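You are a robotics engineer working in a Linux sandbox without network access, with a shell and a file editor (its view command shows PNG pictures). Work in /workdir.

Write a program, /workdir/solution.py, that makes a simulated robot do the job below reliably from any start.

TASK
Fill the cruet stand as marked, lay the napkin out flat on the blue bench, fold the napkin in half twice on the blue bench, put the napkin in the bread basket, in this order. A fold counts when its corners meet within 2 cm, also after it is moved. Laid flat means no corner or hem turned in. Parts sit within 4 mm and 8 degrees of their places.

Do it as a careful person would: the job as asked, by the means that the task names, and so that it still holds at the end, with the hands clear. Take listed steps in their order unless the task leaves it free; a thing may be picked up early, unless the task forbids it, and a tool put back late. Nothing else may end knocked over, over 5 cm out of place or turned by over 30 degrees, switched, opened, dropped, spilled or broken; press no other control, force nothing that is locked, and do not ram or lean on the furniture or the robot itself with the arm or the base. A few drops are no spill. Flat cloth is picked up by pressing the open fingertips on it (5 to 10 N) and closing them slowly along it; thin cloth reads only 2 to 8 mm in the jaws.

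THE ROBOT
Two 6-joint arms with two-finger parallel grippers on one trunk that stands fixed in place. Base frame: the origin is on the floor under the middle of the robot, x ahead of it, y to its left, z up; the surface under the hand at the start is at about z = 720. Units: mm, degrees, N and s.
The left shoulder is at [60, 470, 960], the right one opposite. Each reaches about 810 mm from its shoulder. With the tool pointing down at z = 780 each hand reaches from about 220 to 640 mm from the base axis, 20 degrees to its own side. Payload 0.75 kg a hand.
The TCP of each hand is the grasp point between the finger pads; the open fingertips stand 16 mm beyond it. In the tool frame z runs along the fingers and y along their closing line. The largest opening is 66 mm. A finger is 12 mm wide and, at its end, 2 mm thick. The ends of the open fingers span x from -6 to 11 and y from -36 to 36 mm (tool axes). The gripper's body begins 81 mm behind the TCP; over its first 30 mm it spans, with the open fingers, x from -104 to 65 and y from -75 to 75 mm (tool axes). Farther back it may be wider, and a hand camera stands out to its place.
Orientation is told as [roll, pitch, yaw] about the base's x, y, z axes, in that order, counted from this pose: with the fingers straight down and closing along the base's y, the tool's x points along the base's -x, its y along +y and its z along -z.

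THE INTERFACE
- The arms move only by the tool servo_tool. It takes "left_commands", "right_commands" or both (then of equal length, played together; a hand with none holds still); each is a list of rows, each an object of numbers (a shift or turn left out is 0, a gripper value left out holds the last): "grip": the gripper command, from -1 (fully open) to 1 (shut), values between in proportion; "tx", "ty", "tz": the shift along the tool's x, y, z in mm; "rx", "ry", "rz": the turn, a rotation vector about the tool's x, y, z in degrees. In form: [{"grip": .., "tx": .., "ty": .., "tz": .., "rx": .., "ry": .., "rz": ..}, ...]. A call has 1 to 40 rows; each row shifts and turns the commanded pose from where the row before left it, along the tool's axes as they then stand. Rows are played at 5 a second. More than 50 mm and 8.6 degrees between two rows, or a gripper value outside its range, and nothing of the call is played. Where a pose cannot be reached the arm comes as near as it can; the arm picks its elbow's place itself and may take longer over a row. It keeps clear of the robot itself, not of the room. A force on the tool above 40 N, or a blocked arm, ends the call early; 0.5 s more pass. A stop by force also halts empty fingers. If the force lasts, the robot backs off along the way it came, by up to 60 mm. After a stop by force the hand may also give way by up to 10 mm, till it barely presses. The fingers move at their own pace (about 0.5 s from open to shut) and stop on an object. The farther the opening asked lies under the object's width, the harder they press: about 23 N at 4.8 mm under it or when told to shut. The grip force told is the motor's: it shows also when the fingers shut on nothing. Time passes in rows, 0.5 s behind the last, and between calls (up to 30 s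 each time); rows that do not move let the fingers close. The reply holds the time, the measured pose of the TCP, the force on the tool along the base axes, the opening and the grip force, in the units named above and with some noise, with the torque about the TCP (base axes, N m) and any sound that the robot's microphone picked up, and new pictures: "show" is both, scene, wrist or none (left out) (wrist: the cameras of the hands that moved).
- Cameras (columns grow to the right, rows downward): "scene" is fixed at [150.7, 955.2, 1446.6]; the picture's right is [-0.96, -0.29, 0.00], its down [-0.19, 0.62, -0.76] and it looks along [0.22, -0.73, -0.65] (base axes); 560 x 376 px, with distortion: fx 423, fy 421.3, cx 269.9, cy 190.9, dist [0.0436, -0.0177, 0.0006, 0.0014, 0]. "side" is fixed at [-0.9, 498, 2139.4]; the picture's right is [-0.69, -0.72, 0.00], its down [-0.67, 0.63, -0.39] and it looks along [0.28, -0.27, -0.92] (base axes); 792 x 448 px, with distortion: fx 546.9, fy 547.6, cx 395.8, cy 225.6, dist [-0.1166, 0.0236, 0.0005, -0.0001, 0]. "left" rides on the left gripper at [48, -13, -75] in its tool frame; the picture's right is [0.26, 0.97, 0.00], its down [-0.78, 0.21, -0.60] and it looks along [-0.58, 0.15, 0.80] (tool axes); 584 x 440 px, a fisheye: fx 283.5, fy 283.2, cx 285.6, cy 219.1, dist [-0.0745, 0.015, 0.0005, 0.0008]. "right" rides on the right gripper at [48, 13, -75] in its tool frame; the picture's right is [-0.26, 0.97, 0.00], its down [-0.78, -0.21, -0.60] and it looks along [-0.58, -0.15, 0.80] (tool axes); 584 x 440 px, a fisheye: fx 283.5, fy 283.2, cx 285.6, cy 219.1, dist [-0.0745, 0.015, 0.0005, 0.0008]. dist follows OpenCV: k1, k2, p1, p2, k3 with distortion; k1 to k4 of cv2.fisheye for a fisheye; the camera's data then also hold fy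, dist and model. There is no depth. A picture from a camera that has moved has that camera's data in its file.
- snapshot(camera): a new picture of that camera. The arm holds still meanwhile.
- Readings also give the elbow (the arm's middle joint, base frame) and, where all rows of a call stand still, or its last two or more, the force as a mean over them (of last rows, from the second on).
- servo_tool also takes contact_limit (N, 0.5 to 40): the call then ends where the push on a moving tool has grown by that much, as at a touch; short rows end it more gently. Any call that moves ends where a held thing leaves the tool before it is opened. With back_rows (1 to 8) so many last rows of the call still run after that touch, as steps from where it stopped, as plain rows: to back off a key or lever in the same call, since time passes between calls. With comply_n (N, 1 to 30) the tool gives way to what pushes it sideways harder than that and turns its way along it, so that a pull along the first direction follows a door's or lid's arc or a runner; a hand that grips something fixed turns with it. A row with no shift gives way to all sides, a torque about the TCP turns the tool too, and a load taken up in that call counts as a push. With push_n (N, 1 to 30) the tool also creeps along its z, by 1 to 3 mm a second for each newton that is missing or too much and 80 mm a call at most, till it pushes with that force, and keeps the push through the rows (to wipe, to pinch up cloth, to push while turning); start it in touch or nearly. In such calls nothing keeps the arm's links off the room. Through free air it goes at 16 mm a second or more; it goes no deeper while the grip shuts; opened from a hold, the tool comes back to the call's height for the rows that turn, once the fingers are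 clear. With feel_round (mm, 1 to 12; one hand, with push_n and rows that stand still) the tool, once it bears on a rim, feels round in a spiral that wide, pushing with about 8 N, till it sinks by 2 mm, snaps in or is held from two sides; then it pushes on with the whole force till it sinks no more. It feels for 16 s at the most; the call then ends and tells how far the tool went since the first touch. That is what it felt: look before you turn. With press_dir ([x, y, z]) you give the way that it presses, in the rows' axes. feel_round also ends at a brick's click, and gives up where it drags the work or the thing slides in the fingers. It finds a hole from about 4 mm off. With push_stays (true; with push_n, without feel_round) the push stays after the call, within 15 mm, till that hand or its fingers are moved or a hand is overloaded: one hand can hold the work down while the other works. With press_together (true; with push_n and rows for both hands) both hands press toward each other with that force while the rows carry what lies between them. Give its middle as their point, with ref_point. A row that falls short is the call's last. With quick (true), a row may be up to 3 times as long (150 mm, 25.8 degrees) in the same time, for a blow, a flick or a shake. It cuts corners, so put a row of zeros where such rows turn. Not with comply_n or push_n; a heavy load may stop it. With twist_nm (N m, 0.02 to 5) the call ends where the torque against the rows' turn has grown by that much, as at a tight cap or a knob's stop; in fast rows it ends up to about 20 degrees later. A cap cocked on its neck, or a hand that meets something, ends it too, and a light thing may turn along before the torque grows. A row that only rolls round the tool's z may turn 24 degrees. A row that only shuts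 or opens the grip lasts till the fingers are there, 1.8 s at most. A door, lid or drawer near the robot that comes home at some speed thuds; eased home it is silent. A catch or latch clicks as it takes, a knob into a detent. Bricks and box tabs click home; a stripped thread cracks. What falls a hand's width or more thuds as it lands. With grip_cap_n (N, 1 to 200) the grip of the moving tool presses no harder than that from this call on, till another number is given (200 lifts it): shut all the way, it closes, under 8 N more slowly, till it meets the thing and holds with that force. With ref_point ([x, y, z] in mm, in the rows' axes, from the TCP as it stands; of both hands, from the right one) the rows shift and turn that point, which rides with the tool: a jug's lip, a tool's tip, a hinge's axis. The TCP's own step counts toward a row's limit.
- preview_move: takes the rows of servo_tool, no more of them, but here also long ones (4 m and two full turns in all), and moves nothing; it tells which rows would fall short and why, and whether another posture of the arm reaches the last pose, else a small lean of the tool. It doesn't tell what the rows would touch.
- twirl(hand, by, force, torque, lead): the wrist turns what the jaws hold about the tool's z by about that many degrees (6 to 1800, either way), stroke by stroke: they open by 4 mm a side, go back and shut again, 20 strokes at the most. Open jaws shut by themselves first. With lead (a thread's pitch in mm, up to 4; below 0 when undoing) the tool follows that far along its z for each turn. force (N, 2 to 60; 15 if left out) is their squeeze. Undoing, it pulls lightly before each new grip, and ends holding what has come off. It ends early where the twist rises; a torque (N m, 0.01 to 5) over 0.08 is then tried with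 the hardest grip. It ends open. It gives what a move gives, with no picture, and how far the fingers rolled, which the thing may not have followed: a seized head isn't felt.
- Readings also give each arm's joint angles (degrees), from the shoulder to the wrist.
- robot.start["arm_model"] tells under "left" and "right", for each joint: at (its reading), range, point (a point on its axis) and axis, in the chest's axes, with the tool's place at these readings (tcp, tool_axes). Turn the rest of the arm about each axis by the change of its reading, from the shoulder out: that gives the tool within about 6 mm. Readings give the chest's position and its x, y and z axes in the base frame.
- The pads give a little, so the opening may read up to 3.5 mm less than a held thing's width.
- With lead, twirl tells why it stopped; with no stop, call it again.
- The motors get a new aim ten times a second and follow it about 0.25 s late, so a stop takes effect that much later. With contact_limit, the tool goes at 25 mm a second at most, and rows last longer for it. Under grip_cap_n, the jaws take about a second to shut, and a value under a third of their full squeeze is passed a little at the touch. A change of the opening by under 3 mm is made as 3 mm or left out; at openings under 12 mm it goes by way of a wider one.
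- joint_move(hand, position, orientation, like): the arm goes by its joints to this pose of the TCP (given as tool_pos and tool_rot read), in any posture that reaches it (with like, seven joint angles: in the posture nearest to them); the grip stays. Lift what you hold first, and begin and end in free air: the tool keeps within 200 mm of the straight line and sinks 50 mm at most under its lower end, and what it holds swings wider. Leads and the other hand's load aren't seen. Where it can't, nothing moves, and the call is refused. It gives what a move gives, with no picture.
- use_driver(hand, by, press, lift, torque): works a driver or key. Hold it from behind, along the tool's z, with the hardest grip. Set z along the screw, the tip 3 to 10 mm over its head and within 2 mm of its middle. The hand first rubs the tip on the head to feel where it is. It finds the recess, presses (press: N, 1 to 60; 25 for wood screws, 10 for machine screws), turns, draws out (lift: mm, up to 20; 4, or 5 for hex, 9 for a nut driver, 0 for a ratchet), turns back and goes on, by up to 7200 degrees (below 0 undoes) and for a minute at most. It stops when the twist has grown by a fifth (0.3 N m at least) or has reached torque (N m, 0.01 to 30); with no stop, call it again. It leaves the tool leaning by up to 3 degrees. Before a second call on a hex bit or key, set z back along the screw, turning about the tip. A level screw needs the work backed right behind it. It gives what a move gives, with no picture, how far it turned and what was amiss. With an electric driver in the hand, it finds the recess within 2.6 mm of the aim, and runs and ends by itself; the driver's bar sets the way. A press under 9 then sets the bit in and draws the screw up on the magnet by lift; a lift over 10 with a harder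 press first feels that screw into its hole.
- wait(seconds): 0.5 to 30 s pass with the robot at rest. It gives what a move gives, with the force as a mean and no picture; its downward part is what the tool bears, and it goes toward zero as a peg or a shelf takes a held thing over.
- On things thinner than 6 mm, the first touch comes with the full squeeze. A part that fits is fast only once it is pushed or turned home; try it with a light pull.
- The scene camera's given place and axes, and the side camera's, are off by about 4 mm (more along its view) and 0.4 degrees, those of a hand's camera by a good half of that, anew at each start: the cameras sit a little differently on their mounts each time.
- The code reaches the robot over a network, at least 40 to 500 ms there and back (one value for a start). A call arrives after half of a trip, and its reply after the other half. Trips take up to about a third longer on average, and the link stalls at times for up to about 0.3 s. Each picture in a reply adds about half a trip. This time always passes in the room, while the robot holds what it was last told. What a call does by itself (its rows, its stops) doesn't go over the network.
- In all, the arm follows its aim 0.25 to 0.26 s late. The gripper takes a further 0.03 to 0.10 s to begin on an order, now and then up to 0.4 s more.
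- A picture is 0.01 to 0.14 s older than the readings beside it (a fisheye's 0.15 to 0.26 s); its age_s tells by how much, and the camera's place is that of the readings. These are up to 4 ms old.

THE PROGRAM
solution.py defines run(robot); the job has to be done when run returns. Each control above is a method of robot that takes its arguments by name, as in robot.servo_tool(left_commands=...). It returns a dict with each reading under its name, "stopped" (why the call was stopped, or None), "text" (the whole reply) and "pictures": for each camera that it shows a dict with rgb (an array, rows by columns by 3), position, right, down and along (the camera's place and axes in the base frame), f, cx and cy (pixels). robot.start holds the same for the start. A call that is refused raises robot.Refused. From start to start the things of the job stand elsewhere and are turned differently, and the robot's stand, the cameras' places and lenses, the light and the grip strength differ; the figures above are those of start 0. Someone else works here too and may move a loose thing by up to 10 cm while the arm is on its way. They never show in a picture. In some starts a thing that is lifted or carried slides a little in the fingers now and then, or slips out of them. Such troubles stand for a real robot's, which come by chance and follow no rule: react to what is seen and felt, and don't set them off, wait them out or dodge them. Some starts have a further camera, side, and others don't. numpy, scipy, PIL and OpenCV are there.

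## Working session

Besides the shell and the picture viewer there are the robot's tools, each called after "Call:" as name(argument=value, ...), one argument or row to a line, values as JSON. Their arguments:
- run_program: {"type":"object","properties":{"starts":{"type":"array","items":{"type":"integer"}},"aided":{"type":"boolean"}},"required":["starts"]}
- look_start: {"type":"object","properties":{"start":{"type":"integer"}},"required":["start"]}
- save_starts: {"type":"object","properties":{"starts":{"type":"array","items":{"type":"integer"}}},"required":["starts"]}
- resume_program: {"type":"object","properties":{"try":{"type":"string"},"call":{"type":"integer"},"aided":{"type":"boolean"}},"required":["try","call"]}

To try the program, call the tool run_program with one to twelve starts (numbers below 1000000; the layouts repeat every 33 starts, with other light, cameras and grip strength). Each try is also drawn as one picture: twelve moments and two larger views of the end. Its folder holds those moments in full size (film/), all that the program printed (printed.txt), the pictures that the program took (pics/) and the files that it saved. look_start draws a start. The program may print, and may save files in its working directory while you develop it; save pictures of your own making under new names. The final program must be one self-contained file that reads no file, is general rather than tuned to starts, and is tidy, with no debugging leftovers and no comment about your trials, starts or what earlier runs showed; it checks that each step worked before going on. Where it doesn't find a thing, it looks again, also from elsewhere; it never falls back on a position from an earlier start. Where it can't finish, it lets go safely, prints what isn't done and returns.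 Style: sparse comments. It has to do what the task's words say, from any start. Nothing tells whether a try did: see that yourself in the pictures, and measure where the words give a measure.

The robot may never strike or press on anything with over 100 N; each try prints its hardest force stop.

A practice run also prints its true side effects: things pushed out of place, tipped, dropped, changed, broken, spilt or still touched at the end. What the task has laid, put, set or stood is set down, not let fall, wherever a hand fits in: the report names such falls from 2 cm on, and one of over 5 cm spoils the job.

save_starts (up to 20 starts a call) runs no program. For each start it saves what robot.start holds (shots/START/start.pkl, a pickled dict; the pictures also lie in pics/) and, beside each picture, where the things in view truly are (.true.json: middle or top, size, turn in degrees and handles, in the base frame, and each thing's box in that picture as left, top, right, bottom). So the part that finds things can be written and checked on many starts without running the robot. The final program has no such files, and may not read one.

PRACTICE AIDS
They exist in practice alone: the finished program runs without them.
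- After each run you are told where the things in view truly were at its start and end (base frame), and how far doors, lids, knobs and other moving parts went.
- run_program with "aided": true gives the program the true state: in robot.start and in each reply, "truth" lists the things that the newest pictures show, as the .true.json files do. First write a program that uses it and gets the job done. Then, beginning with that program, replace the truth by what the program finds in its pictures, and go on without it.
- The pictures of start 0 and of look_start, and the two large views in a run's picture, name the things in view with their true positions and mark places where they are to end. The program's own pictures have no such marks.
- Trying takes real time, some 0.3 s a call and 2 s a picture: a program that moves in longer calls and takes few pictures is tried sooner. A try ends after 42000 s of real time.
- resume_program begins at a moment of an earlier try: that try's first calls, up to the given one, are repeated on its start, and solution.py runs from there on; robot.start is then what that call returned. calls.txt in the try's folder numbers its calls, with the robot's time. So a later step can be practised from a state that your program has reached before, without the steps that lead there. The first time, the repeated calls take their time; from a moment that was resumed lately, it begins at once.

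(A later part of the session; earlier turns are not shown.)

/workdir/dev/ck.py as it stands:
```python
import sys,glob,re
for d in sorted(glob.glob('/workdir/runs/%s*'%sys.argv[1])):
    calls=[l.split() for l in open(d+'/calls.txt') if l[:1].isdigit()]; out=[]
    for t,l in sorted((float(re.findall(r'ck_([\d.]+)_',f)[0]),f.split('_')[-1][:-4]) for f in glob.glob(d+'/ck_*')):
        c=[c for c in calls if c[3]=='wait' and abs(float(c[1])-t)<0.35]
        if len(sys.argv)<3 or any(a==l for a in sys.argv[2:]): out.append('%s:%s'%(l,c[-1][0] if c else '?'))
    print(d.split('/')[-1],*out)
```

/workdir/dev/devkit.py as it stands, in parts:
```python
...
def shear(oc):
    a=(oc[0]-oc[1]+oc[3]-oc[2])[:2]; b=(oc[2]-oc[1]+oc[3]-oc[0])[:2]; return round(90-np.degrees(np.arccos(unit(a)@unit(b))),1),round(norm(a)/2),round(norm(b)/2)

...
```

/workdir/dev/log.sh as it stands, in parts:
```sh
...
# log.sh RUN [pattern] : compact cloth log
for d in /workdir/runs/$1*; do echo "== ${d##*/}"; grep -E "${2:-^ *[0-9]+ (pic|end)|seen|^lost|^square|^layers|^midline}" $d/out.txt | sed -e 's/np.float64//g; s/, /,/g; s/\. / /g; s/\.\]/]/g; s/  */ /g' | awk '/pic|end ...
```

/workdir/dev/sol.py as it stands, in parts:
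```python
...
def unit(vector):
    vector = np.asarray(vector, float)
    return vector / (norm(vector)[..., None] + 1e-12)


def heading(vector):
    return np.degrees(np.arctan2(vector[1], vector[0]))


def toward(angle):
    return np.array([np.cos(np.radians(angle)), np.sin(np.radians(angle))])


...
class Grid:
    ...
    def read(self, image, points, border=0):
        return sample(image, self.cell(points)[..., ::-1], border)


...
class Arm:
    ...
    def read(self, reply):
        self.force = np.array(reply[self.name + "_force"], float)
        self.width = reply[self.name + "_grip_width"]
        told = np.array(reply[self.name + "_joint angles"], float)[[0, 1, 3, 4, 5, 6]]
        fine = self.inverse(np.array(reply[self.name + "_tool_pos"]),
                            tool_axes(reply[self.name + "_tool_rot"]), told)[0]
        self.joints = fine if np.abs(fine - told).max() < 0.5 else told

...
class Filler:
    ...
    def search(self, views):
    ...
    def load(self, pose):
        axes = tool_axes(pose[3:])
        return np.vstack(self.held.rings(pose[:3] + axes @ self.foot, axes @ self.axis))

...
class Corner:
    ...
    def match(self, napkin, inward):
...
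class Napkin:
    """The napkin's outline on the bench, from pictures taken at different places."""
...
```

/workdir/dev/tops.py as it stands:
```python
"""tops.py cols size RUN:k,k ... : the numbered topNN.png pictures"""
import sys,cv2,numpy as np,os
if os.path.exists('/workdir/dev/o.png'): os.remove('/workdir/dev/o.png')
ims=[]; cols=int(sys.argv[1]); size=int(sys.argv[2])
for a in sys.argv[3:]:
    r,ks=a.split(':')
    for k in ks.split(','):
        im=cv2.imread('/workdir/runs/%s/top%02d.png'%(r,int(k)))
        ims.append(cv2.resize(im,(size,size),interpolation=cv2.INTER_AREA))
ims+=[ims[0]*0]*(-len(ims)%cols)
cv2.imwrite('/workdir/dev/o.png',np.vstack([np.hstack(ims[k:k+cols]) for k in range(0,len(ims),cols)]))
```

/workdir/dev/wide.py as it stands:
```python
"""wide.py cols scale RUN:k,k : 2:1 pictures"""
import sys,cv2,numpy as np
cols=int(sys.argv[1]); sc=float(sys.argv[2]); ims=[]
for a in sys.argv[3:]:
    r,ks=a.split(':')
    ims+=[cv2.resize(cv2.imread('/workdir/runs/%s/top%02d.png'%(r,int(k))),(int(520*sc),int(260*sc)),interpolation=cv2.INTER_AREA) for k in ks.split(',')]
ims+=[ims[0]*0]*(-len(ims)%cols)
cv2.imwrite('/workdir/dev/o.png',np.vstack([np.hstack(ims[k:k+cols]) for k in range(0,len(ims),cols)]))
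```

Call:
run_program(
  starts=[34,36,37,40,43,45],
  aided=true,
)

```text
start 34: the program ran to its end; ended at 2021 s after 1382 calls; force stops 1, the hardest at 45 N; side effects: none; picture: runs/120_start34/film.png
truly, at the start (base frame, mm): cruet stand middle [269.0, 304.0, 798.0], turned -81.0 degrees; oil flask middle [443.0, 280.0, 783.0], turned -5.0 degrees; vinegar flask middle [529.0, 405.0, 783.0], turned 166.0 degrees; salt shaker middle [552.0, 35.0, 752.0], turned 97.0 degrees; pepper shaker middle [425.0, 163.0, 752.0], turned -55.0 degrees; toothpick pot middle [415.0, 430.0, 753.0], turned -29.0 degrees; napkin middle [404.0, -35.0, 739.0], its own corners [[337.0, -41.0, 721.0], [445.0, -125.0, 722.0], [393.0, 58.0, 746.0], [335.0, 75.0, 721.0]], 20% lying open; blue bench top [440.0, -40.0, 720.0], turned -90.0 degrees; bread basket top [355.0, -360.0, 726.0], turned -90.0 degrees; bread basket middle [355.0, -360.0, 735.0], turned -90.0 degrees
truly, at the end (base frame, mm): cruet stand middle [323.0, 342.0, 798.0], turned -81.0 degrees; oil flask middle [343.0, 389.0, 791.0], turned -12.0 degrees; vinegar flask middle [357.0, 303.0, 791.0], turned -98.0 degrees; salt shaker middle [278.0, 391.0, 760.0], turned 81.0 degrees; pepper shaker middle [296.0, 280.0, 760.0], turned -26.0 degrees; toothpick pot middle [288.0, 336.0, 761.0], turned 32.0 degrees; napkin middle [531.0, -171.0, 734.0], its own corners [[506.0, -90.0, 721.0], [486.0, -75.0, 723.0], [468.0, -88.0, 727.0], [575.0, -235.0, 753.0]], 20% lying open; blue bench top [440.0, -40.0, 720.0], turned -90.0 degrees; bread basket top [383.0, -370.0, 726.0], turned -89.0 degrees; bread basket middle [383.0, -370.0, 735.0], turned -89.0 degrees

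start 36: the program ran to its end; ended at 2030 s after 1518 calls; force stops 2, the hardest at 41 N; side effects: cs basket was pushed out of place; picture: runs/120_start36/film.png
truly, at the start (base frame, mm): cruet stand middle [340.0, 410.0, 798.0], turned -90.0 degrees; oil flask middle [554.0, 319.0, 783.0], turned 97.0 degrees; vinegar flask middle [636.0, 497.0, 783.0], turned 106.0 degrees; salt shaker middle [333.0, 539.0, 752.0], turned 123.0 degrees; pepper shaker middle [519.0, 398.0, 752.0], turned -166.0 degrees; toothpick pot middle [446.0, 280.0, 753.0], turned 131.0 degrees; napkin middle [428.0, 91.0, 740.0], its own corners [[367.0, 78.0, 724.0], [414.0, -14.0, 723.0], [553.0, 151.0, 721.0], [368.0, 203.0, 721.0]], 24% lying open; blue bench top [490.0, 110.0, 720.0], turned -90.0 degrees; bread basket top [405.0, -210.0, 726.0], turned -90.0 degrees; bread basket middle [405.0, -210.0, 735.0], turned -90.0 degrees
truly, at the end (base frame, mm): cruet stand middle [338.0, 410.0, 798.0], turned -90.0 degrees; oil flask middle [364.0, 454.0, 791.0], turned 62.0 degrees; vinegar flask middle [365.0, 367.0, 791.0], turned 156.0 degrees; salt shaker middle [302.0, 467.0, 760.0], turned 108.0 degrees; pepper shaker middle [301.0, 353.0, 760.0], turned -10.0 degrees; toothpick pot middle [301.0, 409.0, 761.0], turned -178.0 degrees; napkin middle [462.0, 129.0, 729.0], its own corners [[351.0, -41.0, 721.0], [502.0, 31.0, 733.0], [521.0, 275.0, 727.0], [427.0, 121.0, 732.0]], 34% lying open; blue bench top [490.0, 110.0, 720.0], turned -90.0 degrees; bread basket top [395.0, -379.0, 726.0], turned -89.0 degrees; bread basket middle [395.0, -379.0, 735.0], turned -89.0 degrees

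start 37: the program ran to its end; ended at 2035 s after 1360 calls; force stops 0; side effects: cs basket was pushed out of place; picture: runs/120_start37/film.png
truly, at the start (base frame, mm): cruet stand middle [237.0, 367.0, 798.0], turned -85.0 degrees; oil flask middle [366.0, 542.0, 783.0], turned 110.0 degrees; vinegar flask middle [378.0, 361.0, 783.0], turned -29.0 degrees; salt shaker middle [564.0, 302.0, 752.0], turned 33.0 degrees; pepper shaker middle [470.0, 243.0, 752.0], turned -29.0 degrees; toothpick pot middle [292.0, 541.0, 753.0], turned 101.0 degrees; napkin middle [311.0, 103.0, 739.0], its own corners [[248.0, 105.0, 726.0], [345.0, 12.0, 722.0], [302.0, 175.0, 754.0], [263.0, 211.0, 721.0]], 19% lying open; blue bench top [390.0, 60.0, 720.0], turned -90.0 degrees; bread basket top [305.0, -260.0, 726.0], turned -90.0 degrees; bread basket middle [305.0, -260.0, 735.0], turned -90.0 degrees
truly, at the end (base frame, mm): cruet stand middle [301.0, 366.0, 798.0], turned -86.0 degrees; oil flask middle [325.0, 412.0, 791.0], turned 83.0 degrees; vinegar flask middle [331.0, 325.0, 791.0], turned 139.0 degrees; salt shaker middle [260.0, 420.0, 760.0], turned -33.0 degrees; pepper shaker middle [270.0, 308.0, 760.0], turned 22.0 degrees; toothpick pot middle [264.0, 364.0, 761.0], turned 157.0 degrees; napkin middle [534.0, 170.0, 733.0], its own corners [[523.0, 263.0, 724.0], [483.0, 157.0, 721.0], [457.0, 20.0, 721.0], [553.0, 79.0, 721.0]], 29% lying open; blue bench top [390.0, 60.0, 720.0], turned -90.0 degrees; bread basket top [388.0, -373.0, 726.0], turned -90.0 degrees; bread basket middle [388.0, -373.0, 735.0], turned -90.0 degrees

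start 40: the program ran to its end; ended at 2054 s after 1307 calls; force stops 0; side effects: none; picture: runs/120_start40/film.png
truly, at the start (base frame, mm): cruet stand middle [279.0, 280.0, 798.0], turned -78.0 degrees; oil flask middle [461.0, 335.0, 783.0], turned 7.0 degrees; vinegar flask middle [563.0, 305.0, 783.0], turned -68.0 degrees; salt shaker middle [650.0, 92.0, 752.0], turned -96.0 degrees; pepper shaker middle [431.0, 243.0, 752.0], turned 104.0 degrees; toothpick pot middle [571.0, 111.0, 753.0], turned -142.0 degrees; napkin middle [363.0, -3.0, 740.0], its own corners [[295.0, -1.0, 721.0], [373.0, -113.0, 723.0], [374.0, 73.0, 747.0], [333.0, 113.0, 725.0]], 23% lying open; blue bench top [440.0, -40.0, 720.0], turned -90.0 degrees; bread basket top [355.0, -360.0, 726.0], turned -90.0 degrees; bread basket middle [355.0, -360.0, 735.0], turned -90.0 degrees
truly, at the end (base frame, mm): cruet stand middle [319.0, 348.0, 798.0], turned -77.0 degrees; oil flask middle [336.0, 396.0, 791.0], turned -1.0 degrees; vinegar flask middle [355.0, 311.0, 791.0], turned 51.0 degrees; salt shaker middle [271.0, 395.0, 760.0], turned -153.0 degrees; pepper shaker middle [296.0, 285.0, 760.0], turned 137.0 degrees; toothpick pot middle [284.0, 340.0, 761.0], turned -98.0 degrees; napkin middle [402.0, 3.0, 722.0], its own corners [[570.0, -155.0, 721.0], [554.0, 156.0, 733.0], [234.0, 173.0, 724.0], [243.0, -155.0, 723.0]], 96% lying open; blue bench top [440.0, -40.0, 720.0], turned -90.0 degrees; bread basket top [386.0, -373.0, 726.0], turned -89.0 degrees; bread basket middle [386.0, -373.0, 735.0], turned -89.0 degrees

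start 43: the program ran to its end; ended at 2001 s after 1424 calls; force stops 0; side effects: cs basket was pushed out of place; picture: runs/120_start43/film.png
truly, at the start (base frame, mm): cruet stand middle [307.0, 409.0, 798.0], turned -68.0 degrees; oil flask middle [453.0, 324.0, 783.0], turned -81.0 degrees; vinegar flask middle [499.0, 441.0, 783.0], turned -100.0 degrees; salt shaker middle [389.0, 551.0, 752.0], turned -159.0 degrees; pepper shaker middle [645.0, 436.0, 752.0], turned 19.0 degrees; toothpick pot middle [522.0, 370.0, 753.0], turned 11.0 degrees; napkin middle [316.0, 155.0, 739.0], its own corners [[247.0, 160.0, 726.0], [321.0, 50.0, 723.0], [373.0, 229.0, 736.0], [283.0, 252.0, 722.0]], 24% lying open; blue bench top [440.0, 160.0, 720.0], turned -90.0 degrees; bread basket top [355.0, -160.0, 726.0], turned -90.0 degrees; bread basket middle [355.0, -160.0, 735.0], turned -90.0 degrees
truly, at the end (base frame, mm): cruet stand middle [319.0, 410.0, 798.0], turned -69.0 degrees; oil flask middle [330.0, 461.0, 791.0], turned -102.0 degrees; vinegar flask middle [361.0, 378.0, 791.0], turned -24.0 degrees; salt shaker middle [265.0, 449.0, 760.0], turned -114.0 degrees; pepper shaker middle [306.0, 344.0, 760.0], turned 35.0 degrees; toothpick pot middle [284.0, 397.0, 761.0], turned 47.0 degrees; napkin middle [398.0, 9.0, 722.0], its own corners [[244.0, 115.0, 722.0], [550.0, 178.0, 732.0], [570.0, -142.0, 721.0], [240.0, -160.0, 722.0]], 94% lying open; blue bench top [440.0, 160.0, 720.0], turned -90.0 degrees; bread basket top [394.0, -371.0, 726.0], turned -90.0 degrees; bread basket middle [394.0, -371.0, 735.0], turned -90.0 degrees

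start 45: the program ran to its end; ended at 2239 s after 1606 calls; force stops 0; side effects: cs basket was pushed out of place; picture: runs/120_start45/film.png
truly, at the start (base frame, mm): cruet stand middle [308.0, 309.0, 798.0], turned -75.0 degrees; oil flask middle [249.0, 477.0, 783.0], turned 97.0 degrees; vinegar flask middle [602.0, 421.0, 783.0], turned -34.0 degrees; salt shaker middle [604.0, 222.0, 752.0], turned -107.0 degrees; pepper shaker middle [479.0, 263.0, 752.0], turned 72.0 degrees; toothpick pot middle [319.0, 517.0, 753.0], turned -2.0 degrees; napkin middle [434.0, 63.0, 739.0], its own corners [[379.0, 53.0, 721.0], [442.0, -37.0, 723.0], [475.0, 126.0, 740.0], [381.0, 186.0, 721.0]], 25% lying open; blue bench top [440.0, 60.0, 720.0], turned -90.0 degrees; bread basket top [355.0, -260.0, 726.0], turned -90.0 degrees; bread basket middle [355.0, -260.0, 735.0], turned -90.0 degrees
truly, at the end (base frame, mm): cruet stand middle [323.0, 346.0, 798.0], turned -75.0 degrees; oil flask middle [338.0, 395.0, 791.0], turned -77.0 degrees; vinegar flask middle [361.0, 313.0, 791.0], turned 38.0 degrees; salt shaker middle [273.0, 392.0, 760.0], turned -60.0 degrees; pepper shaker middle [302.0, 283.0, 760.0], turned 170.0 degrees; toothpick pot middle [289.0, 338.0, 761.0], turned 51.0 degrees; napkin middle [390.0, -374.0, 731.0], its own corners [[460.0, -286.0, 728.0], [468.0, -307.0, 738.0], [464.0, -308.0, 738.0], [460.0, -284.0, 727.0]], 25% lying open; blue bench top [440.0, 60.0, 720.0], turned -90.0 degrees; bread basket top [394.0, -378.0, 726.0], turned -90.0 degrees; bread basket middle [394.0, -378.0, 735.0], turned -90.0 degrees
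```

```bash
cd /workdir/dev; for d in ../runs/120_*; do echo == $d $(grep -c "pic[0-9]* look" $d/out.txt); grep -E "SEATED|RESULT|FLAT|mishap|^clamp|^tunnel|^under|STOP|Error" $d/out.txt | sed -e 's/np.float64//g; s/, /,/g; s/\. / /g; s/\.\]/]/g; s/  */ /g; s/^\(tunnel [^ ]* [^ ]*\).*/\1/; s/FLAT? False False/-/' | cut -c1-100 | tr '\n' ';'; echo; done
```

```text
== ../runs/120_start34 19
SEATED oil 2 z728 t0 | vin 1 z728 t0 | too 1 z728 t0 | sal 2 z728 t0 | pep 1 z728 t0;FLAT? True True;RESULT fold1 22 False;tunnel 11.0 5.25;tunnel 25.0 7.0;clamp [0.0,0.0];under [(1.0),(0.9476190476190476)];FLAT? True True;RESULT fold1 9 False;tunnel 33.0 6.5;clamp [1.7,1.7];under [(0.0),(0.0)];RESULT fold2 19 True;clamp [2.8];RESULT stow 18 True;-;-;-;FLAT? True True;RESULT fold1 8 True;tunnel 40.0 6.0;clamp [1.7,1.7];under [(0.0),(0.08095238095238096)];RESULT fold2 10 True;STOP right 1959.2 stopped in row 1 (right hand): the force on the tool passed its limit at 45 N (the;mishap the napkin could not be carried;
== ../runs/120_start36 32
SEATED oil 2 z728 t0 | vin 1 z728 t0 | too 1 z728 t0 | sal 1 z728 t0 | pep 1 z728 t0;STOP left 640.7 stopped in row 2 (left hand): the force on the tool passed its limit at 41 N (the re;STOP right 640.7 stopped in row 2 (left hand): the force on the tool passed its limit at 41 N (the r;STOP left 827.1 stopped in row 1 (right hand): the force on the tool passed its limit at 41 N (the r;STOP right 827.1 stopped in row 1 (right hand): the force on the tool passed its limit at 41 N (the ;-;-;-;FLAT? True True;RESULT fold1 20 True;tunnel 39.0 7.0;clamp [0.0,1.6];tunnel 45.0 4.5;clamp [0.0];under [(0.7666666666666667),(0.7380952380952381)];FLAT? True False;FLAT? True True;RESULT fold1 16 True;tunnel 5.0 12.7;tunnel 44.0 1.5;STOP left 1870.4 out of reach [-0.2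 0.6 -3.5] [ 222.3 19.2 -227.8];STOP right 1870.4 out of reach [ 1.3 1 -3.6] [ 223.9 -11.2 -163.6];mishap an arm was stopped on its way: out of reach;
== ../runs/120_start37 28
SEATED oil 1 z728 t0 | vin 1 z728 t0 | too 1 z728 t0 | sal 1 z728 t0 | pep 1 z728 t0;FLAT? True False;FLAT? True False;FLAT? True False;FLAT? True False;-;-;FLAT? True False;-;FLAT? True True;RESULT fold1 21 False;tunnel 42.0 7.5;clamp [1.5,1.9];under [(0.0),(0.0)];RESULT fold2 25 True;clamp [2.5];RESULT stow 31 True;FLAT? True True;RESULT fold1 12 True;tunnel 35.0 6.0;clamp [1.9,1.5];under [(0.0),(0.18571428571428572)];RESULT fold2 149 True;
== ../runs/120_start40 28
SEATED oil 1 z728 t0 | vin 2 z728 t0 | too 0 z728 t0 | sal 1 z728 t0 | pep 1 z728 t0;FLAT? True True;RESULT fold1 23 True;tunnel 37.0 6.5;clamp [2.2,2.2];under [(0.0),(0.0)];RESULT fold2 34 True;-;FLAT? True True;RESULT fold1 25 True;-;-;-;-;
== ../runs/120_start43 27
SEATED oil 1 z728 t0 | vin 2 z728 t0 | too 1 z728 t0 | sal 0 z728 t0 | pep 1 z728 t0;-;-;-;FLAT? True True;RESULT fold1 13 False;tunnel 43.0 6.0;clamp [2.3,2.2];under [(0.0),(0.0)];RESULT fold2 28 True;clamp [8.6];RESULT stow 27 True;-;FLAT? True True;RESULT fold1 18 False;tunnel 12.0 3.5;tunnel 38.0 4.0;tunnel 41.0 5.5;clamp [0.0,2.0];tunnel 77.0 6.0;tunnel 15.0 10.0;clamp [2.3];under [(0.0),(0.0)];RESULT fold2 21 True;clamp [2.6];RESULT stow 18 False;
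== ../runs/120_start45 32
SEATED oil 0 z728 t0 | vin 1 z728 t0 | too 2 z728 t0 | sal 1 z728 t0 | pep 2 z728 t0;FLAT? True True;RESULT fold1 17 True;tunnel 36.0 4.0;tunnel 36.0 4.5;clamp [2.0,1.7];under [(0.0),(0.44285714285714284)];RESULT fold2 145 True;FLAT? True True;RESULT fold1 15 True;tunnel 12.0 7.0;tunnel 16.0 10.0;tunnel 32.0 4.0;tunnel 11.0 7.0;-;-;-;-;-;-;-;-;FLAT? True True;RESULT fold1 15 True;tunnel 45.0 4.0;tunnel 43.0 3.0;tunnel 43.0 3.0;tunnel 37.0 6.0;clamp [1.7,2.0];under [(0.0),(0.0)];RESULT fold2 26 True;clamp [3.2];RESULT stow 27 True;
```

```bash
cd /workdir/dev; for d in ../runs/120_*; do stat -c '%y' $d/film.png $d/out.txt | cut -c12-19 | tr '\n' ' '; done; echo; for d in ../runs/120_start*; do echo == $d; grep -E "pic[0-9]+ (look|fold1|fold2|turned|stowed)|seen" $d/out.txt | paste - - | sed -e 's/np.float64//g; s/, /,/g; s/\. / /g; s/\.\]/]/g; s/  */ /g; s/\[ /[/g' | awk '{ if ($3=="fold1" && prev3=="look") {print prev; print $0} else if ($3=="fold2" || $3=="stowed") print $0; prev=$0; prev3=$3 }' | sed -e 's/ gaps \[[0-9,]*\]//; s/ seen//; s/ shear//' | cut -c1-170; done
```

```text
00:00:00 12:04:20 00:00:00 12:31:45 00:00:00 12:20:13 00:00:00 12:22:00 00:00:00 12:21:30 00:00:00 12:29:59 
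== ../runs/120_start34
 670 pic2 look [[323,-207,1],[654,-181,2],[629,148,2],[297,127,1]] 0.99 top 9 0.4 333 332	 1.016 [331 336 334 330] -1.1 [0 5 3 4] [8 3] [11,16,15,12] 
 735 pic7 fold1 [[255,-84,1],[263,-106,2],[592,-62,4],[589,-56,3]] 0.5 top 19	 0.513 [337 157 336 175] [7 2 1 4] [4 4] [16,12,12,12] [176 159]
1159 pic22 look [[267,159,3],[588,129,1],[561,-196,3],[233,-163,10]] 0.98 top 10 -0.3 326 325	 1.011 [336 332 328 333] 0.3 [5 2 7 5] [5 3] [12,10,22,16] 
1228 pic27 fold1 [[587,-58,1],[580,-64,3],[251,-89,4],[255,-84,1]] 0.47 top 37	 0.470 [340 144 332 159] [4 11 2 1] [9 21] [12,22,10,13] [166 163]
1324 pic35 fold2 [[577,-66,1],[571,-72,1],[583,-66,4],[577,-59,13]] 0.25 top 33	 0.246 [175 170 158 159] [10 5 7 13] [13 4] [21,17,17,28] 
1404 pic39 stowed [[450,-295,7],[453,-297,7],[447,-291,10],[441,-297,20]] 0.25 top 32	 0.256 [167 175 170 159] [7 5 8 1] [6 2] [21,17,23,13] 
1732 pic56 look [[348,154,3],[676,155,1],[670,-175,6],[351,-173,9]] 0.96 top 9 0.2 324 329	 0.989 [323 328 332 330] 0.0 [4 3 7 4] [5 10] [14,14,16,12] 
1801 pic61 fold1 [[585,-55,1],[583,-62,2],[250,-91,4],[256,-87,1]] 0.49 top 18	 0.501 [340 160 329 167] [5 10 2 1] [8 7] [14,19,12,13] [168 163]
1902 pic69 fold2 [[581,-59,1],[577,-67,1],[586,-62,1],[426,70,12]] 0.25 top 33	 0.262 [170 167 171 171] [6 10 10 4] [9 3] [19,22,29,13] 
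== ../runs/120_start36
1101 pic25 look [[645,-167,10],[634,157,9],[308,157,3],[316,-166,1]] 0.97 top 12 -1.8 324 328	 0.991 [328 330 326 331] -1.6 [1 2 2 5] [4 4] [11,9,14,15] 
1159 pic30 fold1 [[260,-84,14],[581,-56,9],[591,-41,1],[262,-68,7]] 0.5 top 16	 0.501 [331 168 329 164] [3 11 4 1] [7 2] [12,20,13,9] [165 168]
1570 pic51 look [[687,-162,7],[673,160,13],[347,161,1],[356,-159,1]] 0.96 top 13 -2.4 321 328	 0.998 [332 332 328 328] -0.6 [5 4 2 2] [5 4] [17,10,13,14] 
1624 pic56 fold1 [[261,-95,11],[584,-57,14],[592,-57,4],[269,-84,3]] 0.47 top 22	 0.477 [332 157 327 158] [4 8 0 1] [5 4] [13,19,12,12] [161 157]
== ../runs/120_start37
 926 pic40 look [[640,-161,4],[309,-153,11],[306,169,8],[633,169,4]] 0.98 top 11 -1.6 329 326	 1.007 [331 333 329 332] -1.5 [5 5 2 4] [5 3] [14,14,14,19] 
 989 pic45 fold1 [[261,-93,2],[273,-88,0],[601,-36,1],[590,-52,9]] 0.48 top 34	 0.486 [346 147 336 164] [6 12 5 2] [9 15] [14,27,17,12] [166 160]
1083 pic53 fold2 [[601,-57,3],[586,-44,16],[603,-34,1],[595,-55,4]] 0.25 top 38	 0.242 [167 161 164 160] [5 6 6 13] [9 6] [17,15,23,34] 
1160 pic57 stowed [[474,-301,7],[462,-318,19],[453,-291,7],[471,-303,7]] 0.25 top 39	 0.255 [162 176 166 166] [15 2 9 5] [10 3] [35,14,14,18] 
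1503 pic65 look [[565,157,1],[244,179,1],[227,-149,2],[545,-163,1]] 0.95 top 11 0.0 320 324	 0.994 [329 323 331 335] -1.3 [5 8 7 10] [8 4] [13,17,24,24] 
1567 pic70 fold1 [[587,-59,1],[585,-50,9],[260,-83,1],[263,-88,1]] 0.49 top 21	 0.495 [337 162 331 163] [11 13 6 4] [9 4] [17,28,12,17] [163 160]
1662 pic78 fold2 [[581,-67,1],[581,-56,8],[475,40,4],[593,-50,15]] 0.25 top 35	 0.261 [158 178 169 172] [4 12 6 5] [8 3] [19,35,17,16] 
== ../runs/120_start40
 733 pic3 look [[312,-168,2],[636,-170,1],[637,164,2],[304,161,1]] 0.97 top 8 0.5 329 332	 1.004 [328 339 332 325] -1.8 [4 8 1 4] [5 4] [14,14,13,12] 
 805 pic8 fold1 [[250,-83,1],[248,-90,2],[581,-77,2],[584,-54,1]] 0.5 top 22	 0.506 [340 172 331 157] [7 6 1 8] [6 4] [16,13,14,25] [162 174]
 903 pic16 fold2 [[577,-47,4],[591,-35,1],[583,-68,2],[586,-45,1]] 0.26 top 24	 0.257 [165 175 163 167] [8 6 1 3] [6 4] [23,14,16,16] 
1501 pic34 look [[312,158,1],[305,-161,16],[628,-171,4],[644,150,5]] 0.95 top 16 0.5 320 328	 0.990 [324 327 335 328] -0.1 [6 4 1 4] [5 5] [17,16,12,13] 
1572 pic39 fold1 [[588,-50,5],[272,-71,1],[257,-90,5],[582,-65,4]] 0.49 top 19	 0.500 [337 164 335 162] [4 11 4 3] [7 3] [14,22,17,12] [162 164]
== ../runs/120_start43
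 787 pic17 look [[251,-165,2],[579,-154,1],[581,172,6],[252,166,8]] 0.97 top 10 -1.7 329 329	 0.988 [320 331 329 334] 1.5 [1 3 4 2] [3 5] [12,12,13,17] 
 857 pic22 fold1 [[251,-87,1],[259,-85,3],[590,-63,13],[585,-61,1]] 0.48 top 23	 0.480 [339 168 324 148] [3 7 1 1] [5 4] [12,14,7,12] [152 166]
 950 pic30 fold2 [[600,-49,3],[598,-48,1],[580,-67,11],[580,-67,1]] 0.25 top 22	 0.250 [167 163 160 172] [1 14 0 4] [11 5] [10,33,18,17] 
1023 pic34 stowed [[475,-290,15],[458,-269,13],[476,-286,16],[476,-286,7]] 0.26 top 25	 0.252 [171 179 151 164] [4 10 6 1] [13 8] [14,22,9,12] 
1269 pic42 look [[226,-168,3],[251,163,3],[577,145,1],[553,-173,7]] 0.97 top 13 -2.3 326 327	 0.997 [324 326 330 338] 1.9 [3 6 7 6] [7 5] [13,17,21,13] 
1330 pic47 fold1 [[251,-88,2],[585,-61,1],[591,-58,3],[267,-86,10]] 0.49 top 22	 0.490 [343 173 324 149] [7 10 0 1] [7 6] [13,22,12,12] [155 169]
1529 pic61 fold2 [[597,-55,7],[584,-63,1],[590,-58,1],[586,-72,12]] 0.26 top 27	 0.250 [170 176 148 170] [3 17 2 3] [11 5] [14,34,16,16] 
1601 pic65 stowed [[477,-279,15],[475,-279,7],[471,-273,7],[484,-280,17]] 0.26 top 31	 0.249 [171 161 162 167] [4 10 9 6] [14 9] [13,18,8,12] 
== ../runs/120_start45
 535 pic3 look [[317,-157,12],[636,-161,1],[638,171,1],[313,159,8]] 0.97 top 12 -0.5 322 324	 1.006 [329 342 333 322] -1.7 [5 9 3 12] [8 3] [12,16,17,19] 
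 602 pic8 fold1 [[253,-71,1],[254,-74,3],[585,-52,12],[574,-39,8]] 0.5 top 15	 0.519 [340 170 335 166] [6 5 1 4] [5 3] [14,10,14,12] [164 169]
 712 pic17 fold2 [[448,21,3],[581,-36,13],[580,-55,3],[567,-40,3]] 0.26 top 29	 0.265 [167 174 170 171] [6 5 6 3] [4 3] [18,15,15,14] 
1112 pic27 look [[235,170,3],[247,-158,12],[570,-155,1],[557,173,3]] 0.95 top 12 -1.6 328 323	 1.000 [330 329 327 336] 0.4 [5 3 5 1] [4 3] [16,13,13,12] 
1174 pic32 fold1 [[591,-47,1],[259,-74,1],[246,-73,2],[577,-48,6]] 0.5 top 12	 0.514 [345 167 335 163] [7 5 1 2] [6 5] [13,13,11,16] [165 165]
1948 pic67 look [[605,154,1],[583,-168,4],[257,-150,5],[280,172,5]] 0.97 top 10 -0.8 323 326	 1.011 [327 335 336 331] 1.5 [6 6 9 3] [5 6] [14,17,25,17] 
2009 pic72 fold1 [[582,-46,1],[261,-74,8],[250,-66,1],[581,-46,1]] 0.48 top 21	 0.500 [343 158 338 164] [13 10 4 4] [9 3] [26,24,14,14] [162 159]
2159 pic84 fold2 [[579,-51,1],[561,-58,19],[574,-45,15],[576,-52,1]] 0.24 top 23	 0.248 [167 162 168 165] [7 8 8 6] [5 4] [19,21,21,16] 
2231 pic88 stowed [[455,-284,8],[463,-305,18],[459,-306,18],[455,-282,7]] 0.25 top 30	 0.255 [172 175 154 172] [12 6 10 7] [13 7] [16,16,7,12] 
```

```bash
cd /workdir/dev; cat > g18.py <<'E'
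from devkit import *
import re,ast
for d in sorted(glob.glob('/workdir/runs/%s_*'%sys.argv[1])):
    L=open(d+'/out.txt').read().split('\n'); cs=lambda l:np.array(ast.literal_eval(re.search(r'\[\[.*?\]\]',l)[0]),float)
    for i,l in enumerate(L):
        if ' pinched ' not in l: continue
        flat=cs([x for x in L[:i] if ' look ' in x][-1]); P=cs(l); f1=[x for x in L[i:] if ' fold1 ' in x and 'pic' in x][0]; Fo=cs(f1)
        pin=[x for x in L[:i] if x.startswith('pinch')][-1]; nums=np.array(re.findall(r'-?\d+\.\d*',pin),float).reshape(2,4)
        mid=[x for x in L[:i] if x.startswith('midline')][-1]
        c=flat.mean(0); out=[]
        ids={(sx,sy):np.argmax((flat-c)[:,:2]@[sx,sy]) for sx in(1,-1) for sy in (1,-1)}
        al=unit((Fo[ids[1,1]]+Fo[ids[-1,1]]-Fo[ids[1,-1]]-Fo[ids[-1,-1]])[:2]); ou=toward(heading(al)-90)
        for k,sy in enumerate((1,-1)):
            a,b=ids[1,sy],ids[-1,sy]; w=unit((flat[a]-flat[b])[:2]); t=nums[k,1:3]
            e0=((flat[a]+flat[b])[:2]-2*t)@w; e1=((P[a]+P[b])[:2]-2*t)@w; dd=Fo[a]-Fo[b]
            out.append('w%.1f aim%4.0f gath%3.0f%3.0f asym%4.0f => out%4.0f al%4.0f z%3.0f'%(nums[k,0],e0,(flat[a]-P[a])[:2]@w,(P[b]-flat[b])[:2]@w,e1,dd[:2]@ou,dd[:2]@al,dd[2]))
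        print(d[-2:],f1.split()[1],' | '.join(out),L[i+1][:12],'sh%.1f'%shear(flat)[0])
E
python3 g18.py 120
```

```text
34 pic7 w2.2 aim   5 gath 32 29 asym   3 => out   6 al   2 z  1 | w2.0 aim   1 gath 18 27 asym  10 => out  23 al   6 z  1 [2.2, 2.0] sh0.3
34 pic27 w1.7 aim   6 gath 28 25 asym   3 => out   5 al  -7 z  2 | w2.5 aim   4 gath 30 30 asym   5 => out   5 al  -4 z  3 [1.7, 2.5] sh-0.2
34 pic61 w2.2 aim   6 gath 31 30 asym   5 => out   7 al  -3 z  1 | w2.5 aim  -6 gath 20 52 asym  26 => out   3 al  -6 z  3 [2.2, 2.2] sh0.2
36 pic30 w2.6 aim  -0 gath 30 43 asym  13 => out  14 al -11 z  8 | w3.0 aim  15 gath 32 43 asym  26 => out  16 al  -3 z  7 [2.6, 2.8] sh-1.8
36 pic56 w2.2 aim  -1 gath 29 31 asym   1 => out  -1 al  -8 z 10 | w2.2 aim  14 gath 30 29 asym  13 => out  10 al  -9 z  8 [2.2, 2.2] sh-2.4
37 pic45 w2.7 aim   5 gath 29 45 asym  21 => out  14 al -13 z  8 | w2.3 aim  12 gath 32 28 asym   8 => out   3 al -13 z  2 [2.7, 2.3] sh-1.6
37 pic70 w2.9 aim  12 gath 31 26 asym   8 => out   9 al   1 z -8 | w1.9 aim   7 gath 29 25 asym   3 => out   5 al   3 z  0 [2.9, 1.9] sh-0.0
40 pic8 w8.5 aim   4 gath 23 32 asym  13 => out  23 al  -4 z  1 | w3.4 aim  -0 gath 30 24 asym  -6 => out   7 al  -2 z  1 [8.5, 3.4] sh0.5
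40 pic39 w2.6 aim   5 gath 34 41 asym  11 => out  15 al  -7 z -1 | w2.2 aim  -5 gath 27 26 asym  -6 => out  18 al -16 z  4 [2.6, 2.2] sh0.5
43 pic22 w2.3 aim   4 gath 30 32 asym   6 => out   2 al   5 z 12 | w2.5 aim  16 gath 31 27 asym  12 => out  -1 al   8 z  2 [2.3, 2.5] sh-1.7
43 pic47 w2.4 aim   6 gath 31 30 asym   5 => out  -2 al   6 z  2 | w2.8 aim  12 gath 31 26 asym   8 => out  -1 al  16 z  8 [2.0, 2.8] sh-2.3
45 pic8 w2.3 aim  12 gath 29 31 asym  14 => out  14 al  10 z  4 | w2.0 aim   6 gath 29 27 asym   4 => out   3 al   1 z  2 [2.3, 2.0] sh-0.5
45 pic32 w2.3 aim   8 gath 31 23 asym  -0 => out  -0 al -14 z  5 | w8.1 aim   6 gath 25 23 asym   4 => out  -2 al -13 z  1 [2.3, 8.1] sh-1.6
45 pic72 w2.3 aim   2 gath 29 31 asym   4 => out   0 al   1 z  0 | w2.0 aim  -1 gath 31 29 asym  -2 => out   9 al  10 z  7 [2.3, 2.0] sh-0.8
```

```bash
cd /workdir/dev; cat > g19.py <<'E'
import sys,glob,re
for d in sorted(glob.glob('/workdir/runs/%s_*'%sys.argv[1])):
    o=[]
    for l in open(d+'/out.txt'):
        m=re.match(r' *(\d+) pic(\d+) (\w+) .*\]\] ([\d.]+)',l)
        if m: o.append('%d'%(100*float(m[4])) if m[3]=='look' else '\n   <%s@%s>'%(m[3],m[1]) if m[3]=='fold1' else '<%s>'%m[3])
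        elif l.startswith('spread'): o.append('F' if 'FLIP' in l else 'So' if '] 1 ' in l else 'Si')
        elif l.startswith('trail'): o.append('T' if ' 0 ' in l[-9:] else 'Tw')
        elif l.startswith(('smooth','unfurl','lost')): o.append(l[0])
    print(d[-2:],' '.join(o))
E
python3 g19.py 120; python3 ck.py 120 | tr ' ' '\n' | grep -v "^look" | tr '\n' ' '
```

```text
34 20 T 45 So 99 
   <fold1@735> 
   <fold1@836> Si 49 So 50 Tw 39 Si 65 So 81 Si 98 
   <fold1@1228> <fold2> <turned> <stowed> T 39 So 63 Si 93 s 94 s 95 s 96 So 93 s 96 
   <fold1@1801> <fold2> <turned> 26 T 20
36 24 T 35 So 33 T 31 Tw 28 So 39 Si 42 Si 44 Tw 28 So 46 Si 46 Si 67 Si 89 u 89 s 94 s 95 s 95 So 97 
   <fold1@1159> 
   <fold1@1265> Si 49 So 60 Si 48 Tw 34 Si 89 So 97 s 96 
   <fold1@1624> 
   <fold1@1687> Si 46 So 48 Tw 31 So 31 T 34 Si 33 Tw 34
37 19 T 28 Si 41 So 55 Si 95 s 96 s 97 s 96 Si 96 s 97 s 97 s 97 So 98 
   <fold1@989> <fold2> <turned> <stowed> T 20 T 31 Tw 28 Si 42 So 63 Si 96 u 95 
   <fold1@1567> <fold2> T 25 T 33 Tw 39 Si 40 Si 77 u 76 So l 24 Tw 28
40 23 T 44 Si 75 So 97 
   <fold1@805> <fold2> T 23 T 21 Tw 22 T 25 Si 28 Tw 27 Si 30 T 47 So 89 u 89 s 94 s 95 u 95 
   <fold1@1572> Si 44 So 48 Tw 27 Si 30 Si 55 So 93 u 93 s 95 s 95 s 96 Si 96
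43 24 T 38 So 35 Si 76 So 95 u 95 s 94 s 95 s 97 Si 97 
   <fold1@857> <fold2> <turned> <stowed> T 40 So 94 u 94 s 95 s 96 F 80 Si 97 
   <fold1@1330> 
   <fold1@1392> <fold2> <turned> <stowed> T 23 T 26 Tw 32 So 33 Si 47 So 65 Si 93 s 92 s 95 s 94
45 25 T 36 Si 75 So 97 
   <fold1@602> <fold2> T 22 T 22 Tw 39 Si 59 So 94 u u 94 F 76 u 76 Si 95 
   <fold1@1174> 
   <fold1@1234> 
   <fold1@1284> Si 49 So 51 Tw 36 Si 41 Si 33 Tw 28 Si 39 So 95 u 94 s 95 s 96 s 96 Si 90 u 90 s 94 s 97 s 96 Si 94 s 97 
   <fold1@2009> 
   <fold1@2068> <fold2> <turned> <stowed>
120_start34 begun:67 filled:382 room:419 fold1.7:526 fold1.16:610 fold1.27:847 fold2.35:916 turned.37:941 stowed.39:968 fold1.61:1243 fold2.69:1318 turned.71:1343 120_start36 begun:67 filled:321 room:342 fold1.30:887 fold1.40:987 fold1.56:1247 fold1.61:1306 120_start37 begun:67 filled:261 room:282 fold1.45:732 fold2.53:801 turned.55:826 stowed.57:852 fold1.70:1088 fold2.78:1158 120_start40 begun:67 filled:385 room:408 fold1.8:546 fold2.16:616 fold1.39:996 120_start43 begun:67 filled:306 room:327 fold1.22:632 fold2.30:704 turned.32:727 stowed.34:755 fold1.47:961 fold1.52:1014 fold2.61:1122 turned.63:1146 stowed.65:1172 120_start45 begun:67 filled:274 room:308 fold1.8:445 fold2.17:532 fold1.32:818 fold1.37:870 fold1.40:909 fold1.72:1422 fold1.77:1472 fold2.84:1546 turned.86:1571 stowed.88:1598 
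```

```bash
cd /workdir/dev; python3 - <<'E'
from devkit import *
for d in sorted(glob.glob('/workdir/runs/120_*')):
    o=[]
    for f in sorted(glob.glob(d+'/near*.pkl')):
        t=pickle.load(open(f,'rb'))['tag']
        if t!='flat': o.append(t[:3]+f[-6:-4])
    for f in sorted(glob.glob(d+'/scoop*.pkl')):
        t=pickle.load(open(f,'rb')); o.append(t[0][:2]+t[2].arm.name[0].upper()+f[-6:-4])
    print(d[-2:],*sorted(o,key=lambda x:x[-2:]))
E
python3 tops.py 4 300 120_start34:31,32,33,34 120_start43:26,27,28,29 120_start37:74,75,76,77
```

```text
34 str08 str09 tuR10 tuR11 clL12 clR13 liL14 liR15 str28 str29 tuR30 clL31 clR32 liL33 liR34 squ36 clR38 sto40 str62 str63 tuR64 clL65 clR66 liL67 liR68 squ70
36 str31 str32 tuR33 clL34 clR35 tuL36 clL37 liL38 liR39 str57 str58 tuR59 tuR60
37 str46 str47 tuR48 clL49 clR50 liL51 liR52 squ54 clR56 sto58 str71 str72 tuR73 clL74 clR75 liL76 liR77 squ79
40 str09 str10 tuR11 clL12 clR13 liL14 liR15 squ17 str40 str41
43 str23 str24 tuR25 clL26 clR27 liL28 liR29 squ31 clR33 sto35 str48 str49 tuR50 tuR51 tuR53 clL54 clR55 tuL56 tuL57 clL58 liL59 liR60 squ62 clR64 sto66
45 str09 str10 tuR11 tuR12 clL13 clR14 liL15 liR16 squ18 str33 str34 tuR35 tuR36 tuR38 tuR39 str73 str74 tuR75 tuR76 tuR78 tuR79 clL80 clR81 liL82 liR83 squ85 clR87 sto89
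```

View /workdir/dev/o.png

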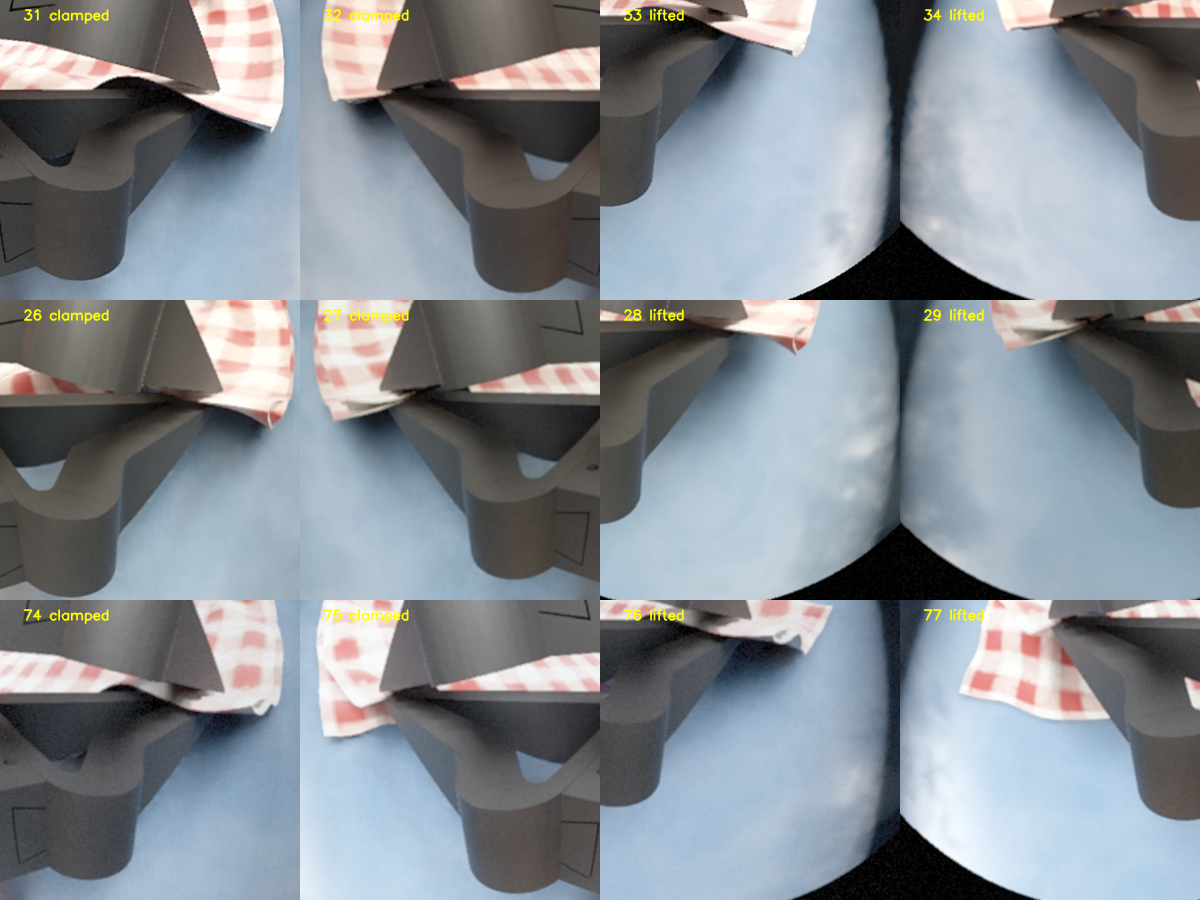

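```bash
cd /workdir/dev; cat > g20.py <<'E'
from devkit import *
import re,ast
for d in sorted(glob.glob('/workdir/runs/%s_*'%sys.argv[1])):
    L=open(d+'/out.txt').read().split('\n'); cs=lambda l:np.array(ast.literal_eval(re.search(r'\[\[.*?\]\]',l)[0]),float)
    for i,l in enumerate(L):
        if not re.search(r'pic\d+ fold2',l): continue
        last=lambda w:[x for x in L[:i] if re.search(r'\d %s \['%w,x)][-1]
        f1=last('fold1'); e=pickle.load(open(d+'/look%02d.pkl'%int(f1.split()[1][3:]),'rb')); N=Napkin(e['views'],e['room']); _,_,nr,fr=N.upright
        al=unit(fr-nr); A=np.array([al,toward(heading(al)+90)]).T; c0=cs(f1); o=np.argsort(c0[:,0]); n,f=o[:2],o[2:]
        fm=lambda c,ids,org:' '.join('%3d%4d%3d'%(*((c[k,:2]-org)@A).round(),c[k,2]) for k in ids)
        print(d[-2:],l.split()[1],'near',' |'.join(fm(cs(x),n,nr) for x in (f1,last('tunnel'),last('clamped'))),'  => ',' |'.join(fm(cs(x),n,fr) for x in (last('laid'),l)))
        print('         far ',' |'.join(fm(cs(x),f,fr) for x in (f1,last('tunnel'),last('clamped'))),'  => ',' |'.join(fm(cs(x),f,fr) for x in (last('laid'),l)))
E
python3 g20.py 120; python3 wide.py 2 1 120_start43:23,24 120_start45:73,74 120_start37:46,47 120_start45:85 120_start43:31
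```

```text
34 pic35 near  -1   5  4   3  10  1 |  7   7  1   9  11  1 |  7  13 23  13  15 18   =>  -10  15 22 -13  19 18 | -8   3  4 -14  10 13
         far  -11   5  3  -3  10  1 |-19   0  2 -12   5  1 |-19   0  3 -12   5  1   =>  -21  -1  2 -14   4  1 |-20  -2  1 -14   3  1
34 pic69 near  -1   5  4   6   8  1 | 10   6  5  20   8  1 |  9   7 25  19  16  8   =>  -17   9 26 -152 150 12 | -4   6  1 -152 151 12
         far   -7   6  2  -4  13  1 |-12   3  2  -7  11  1 |-12   3  2  -7  11  1   =>  -13   0  5  -9   8  1 |-13   1  1  -9   9  1
37 pic53 near   6   4  2  18   8  0 | 16   3  1  21   9  1 | 12   6 31  19  14 20   =>   -6   4 29  -9  17 22 |  1   1  3 -12  15 16
         far   -9   7  9   4  21  1 |-15   3  8  -1  19  1 |-15   3  8  -1  19  1   =>   -8   3 13   5  20  1 | -4   3  4   6  23  1
37 pic78 near   1  14  1   4   9  1 |  8  13  3  20   8  1 |  5  14  4  19  12 20   =>  -111 117  4  -8  17 22 |-111 118  4  -1  19 15
         far   -9  19  9  -8  10  1 |-12  15  9 -12   6  1 |-12  15  9 -12   6  1   =>  -15  14  8 -15   1  4 |-14  14  8 -15   3  1
40 pic16 near   1   5  2   3  12  1 |  7   8  2  12  13  1 |  7   9 25  10  18 17   =>  -18  13 25 -18  22 20 |  6  41  1  -8  29  4
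         far   -6  -1  2  -2  22  1 | -9  -4  2  -4  19  1 | -9  -4  2  -4  19  1   =>   -9  -4  2  -4  19  1 | -3   8  2   1  31  1
43 pic30 near  -2   2  1   6   3  3 | 13   2  1  17   4  3 | 10   6 23  15   9 29   =>    4  20 32  -5  17 29 | 10  19  3   8  20  1
         far   -6   8  1  -1   6 13 |-11   4  1  -7   2 13 |-11   5  1  -7   3 13   =>  -12   5  1  -9   3 13 |-11   3  1 -11   3 11
43 pic61 near   8  -3  4  22   2  8 |  1   8 15  16   1 26 |  1   8 15  16   1 26   =>    8  28 34  -7  16 35 | 10  16  7  -2  -1 12
         far   -5   8  1   1  10  3 | -5   9  1   0  11  4 | -5   9  1   0  11  4   =>   -4   9  1   2  15  5 | -3   8  1   3  13  1
45 pic17 near   0   8  1   1   5  3 | 16   8  1  12   6  2 | 15  13  7   9  26 11   =>  -137  86  4 -12  24  9 |-139  86  3 -10  19 13
         far  -18  16  8  -8   3 12 |-21  14  8 -12   0 12 |-21  14  8 -12   0 12   =>  -24  16  1 -13   1  4 |-25  16  3 -13   0  3
45 pic84 near   0   9  1  22  -1  1 | 14   7  1  27   2  7 | 11  12 19  26   5 29   =>  -12  17 22 -37   5 25 |-12  13 15 -26   1 19
         far  -10   8  1  -8   8  1 |-11   7  1 -10   7  1 |-11   7  1 -10   7  1   =>  -10   6  1  -4   7  1 |-11   6  1  -7   7  1
```

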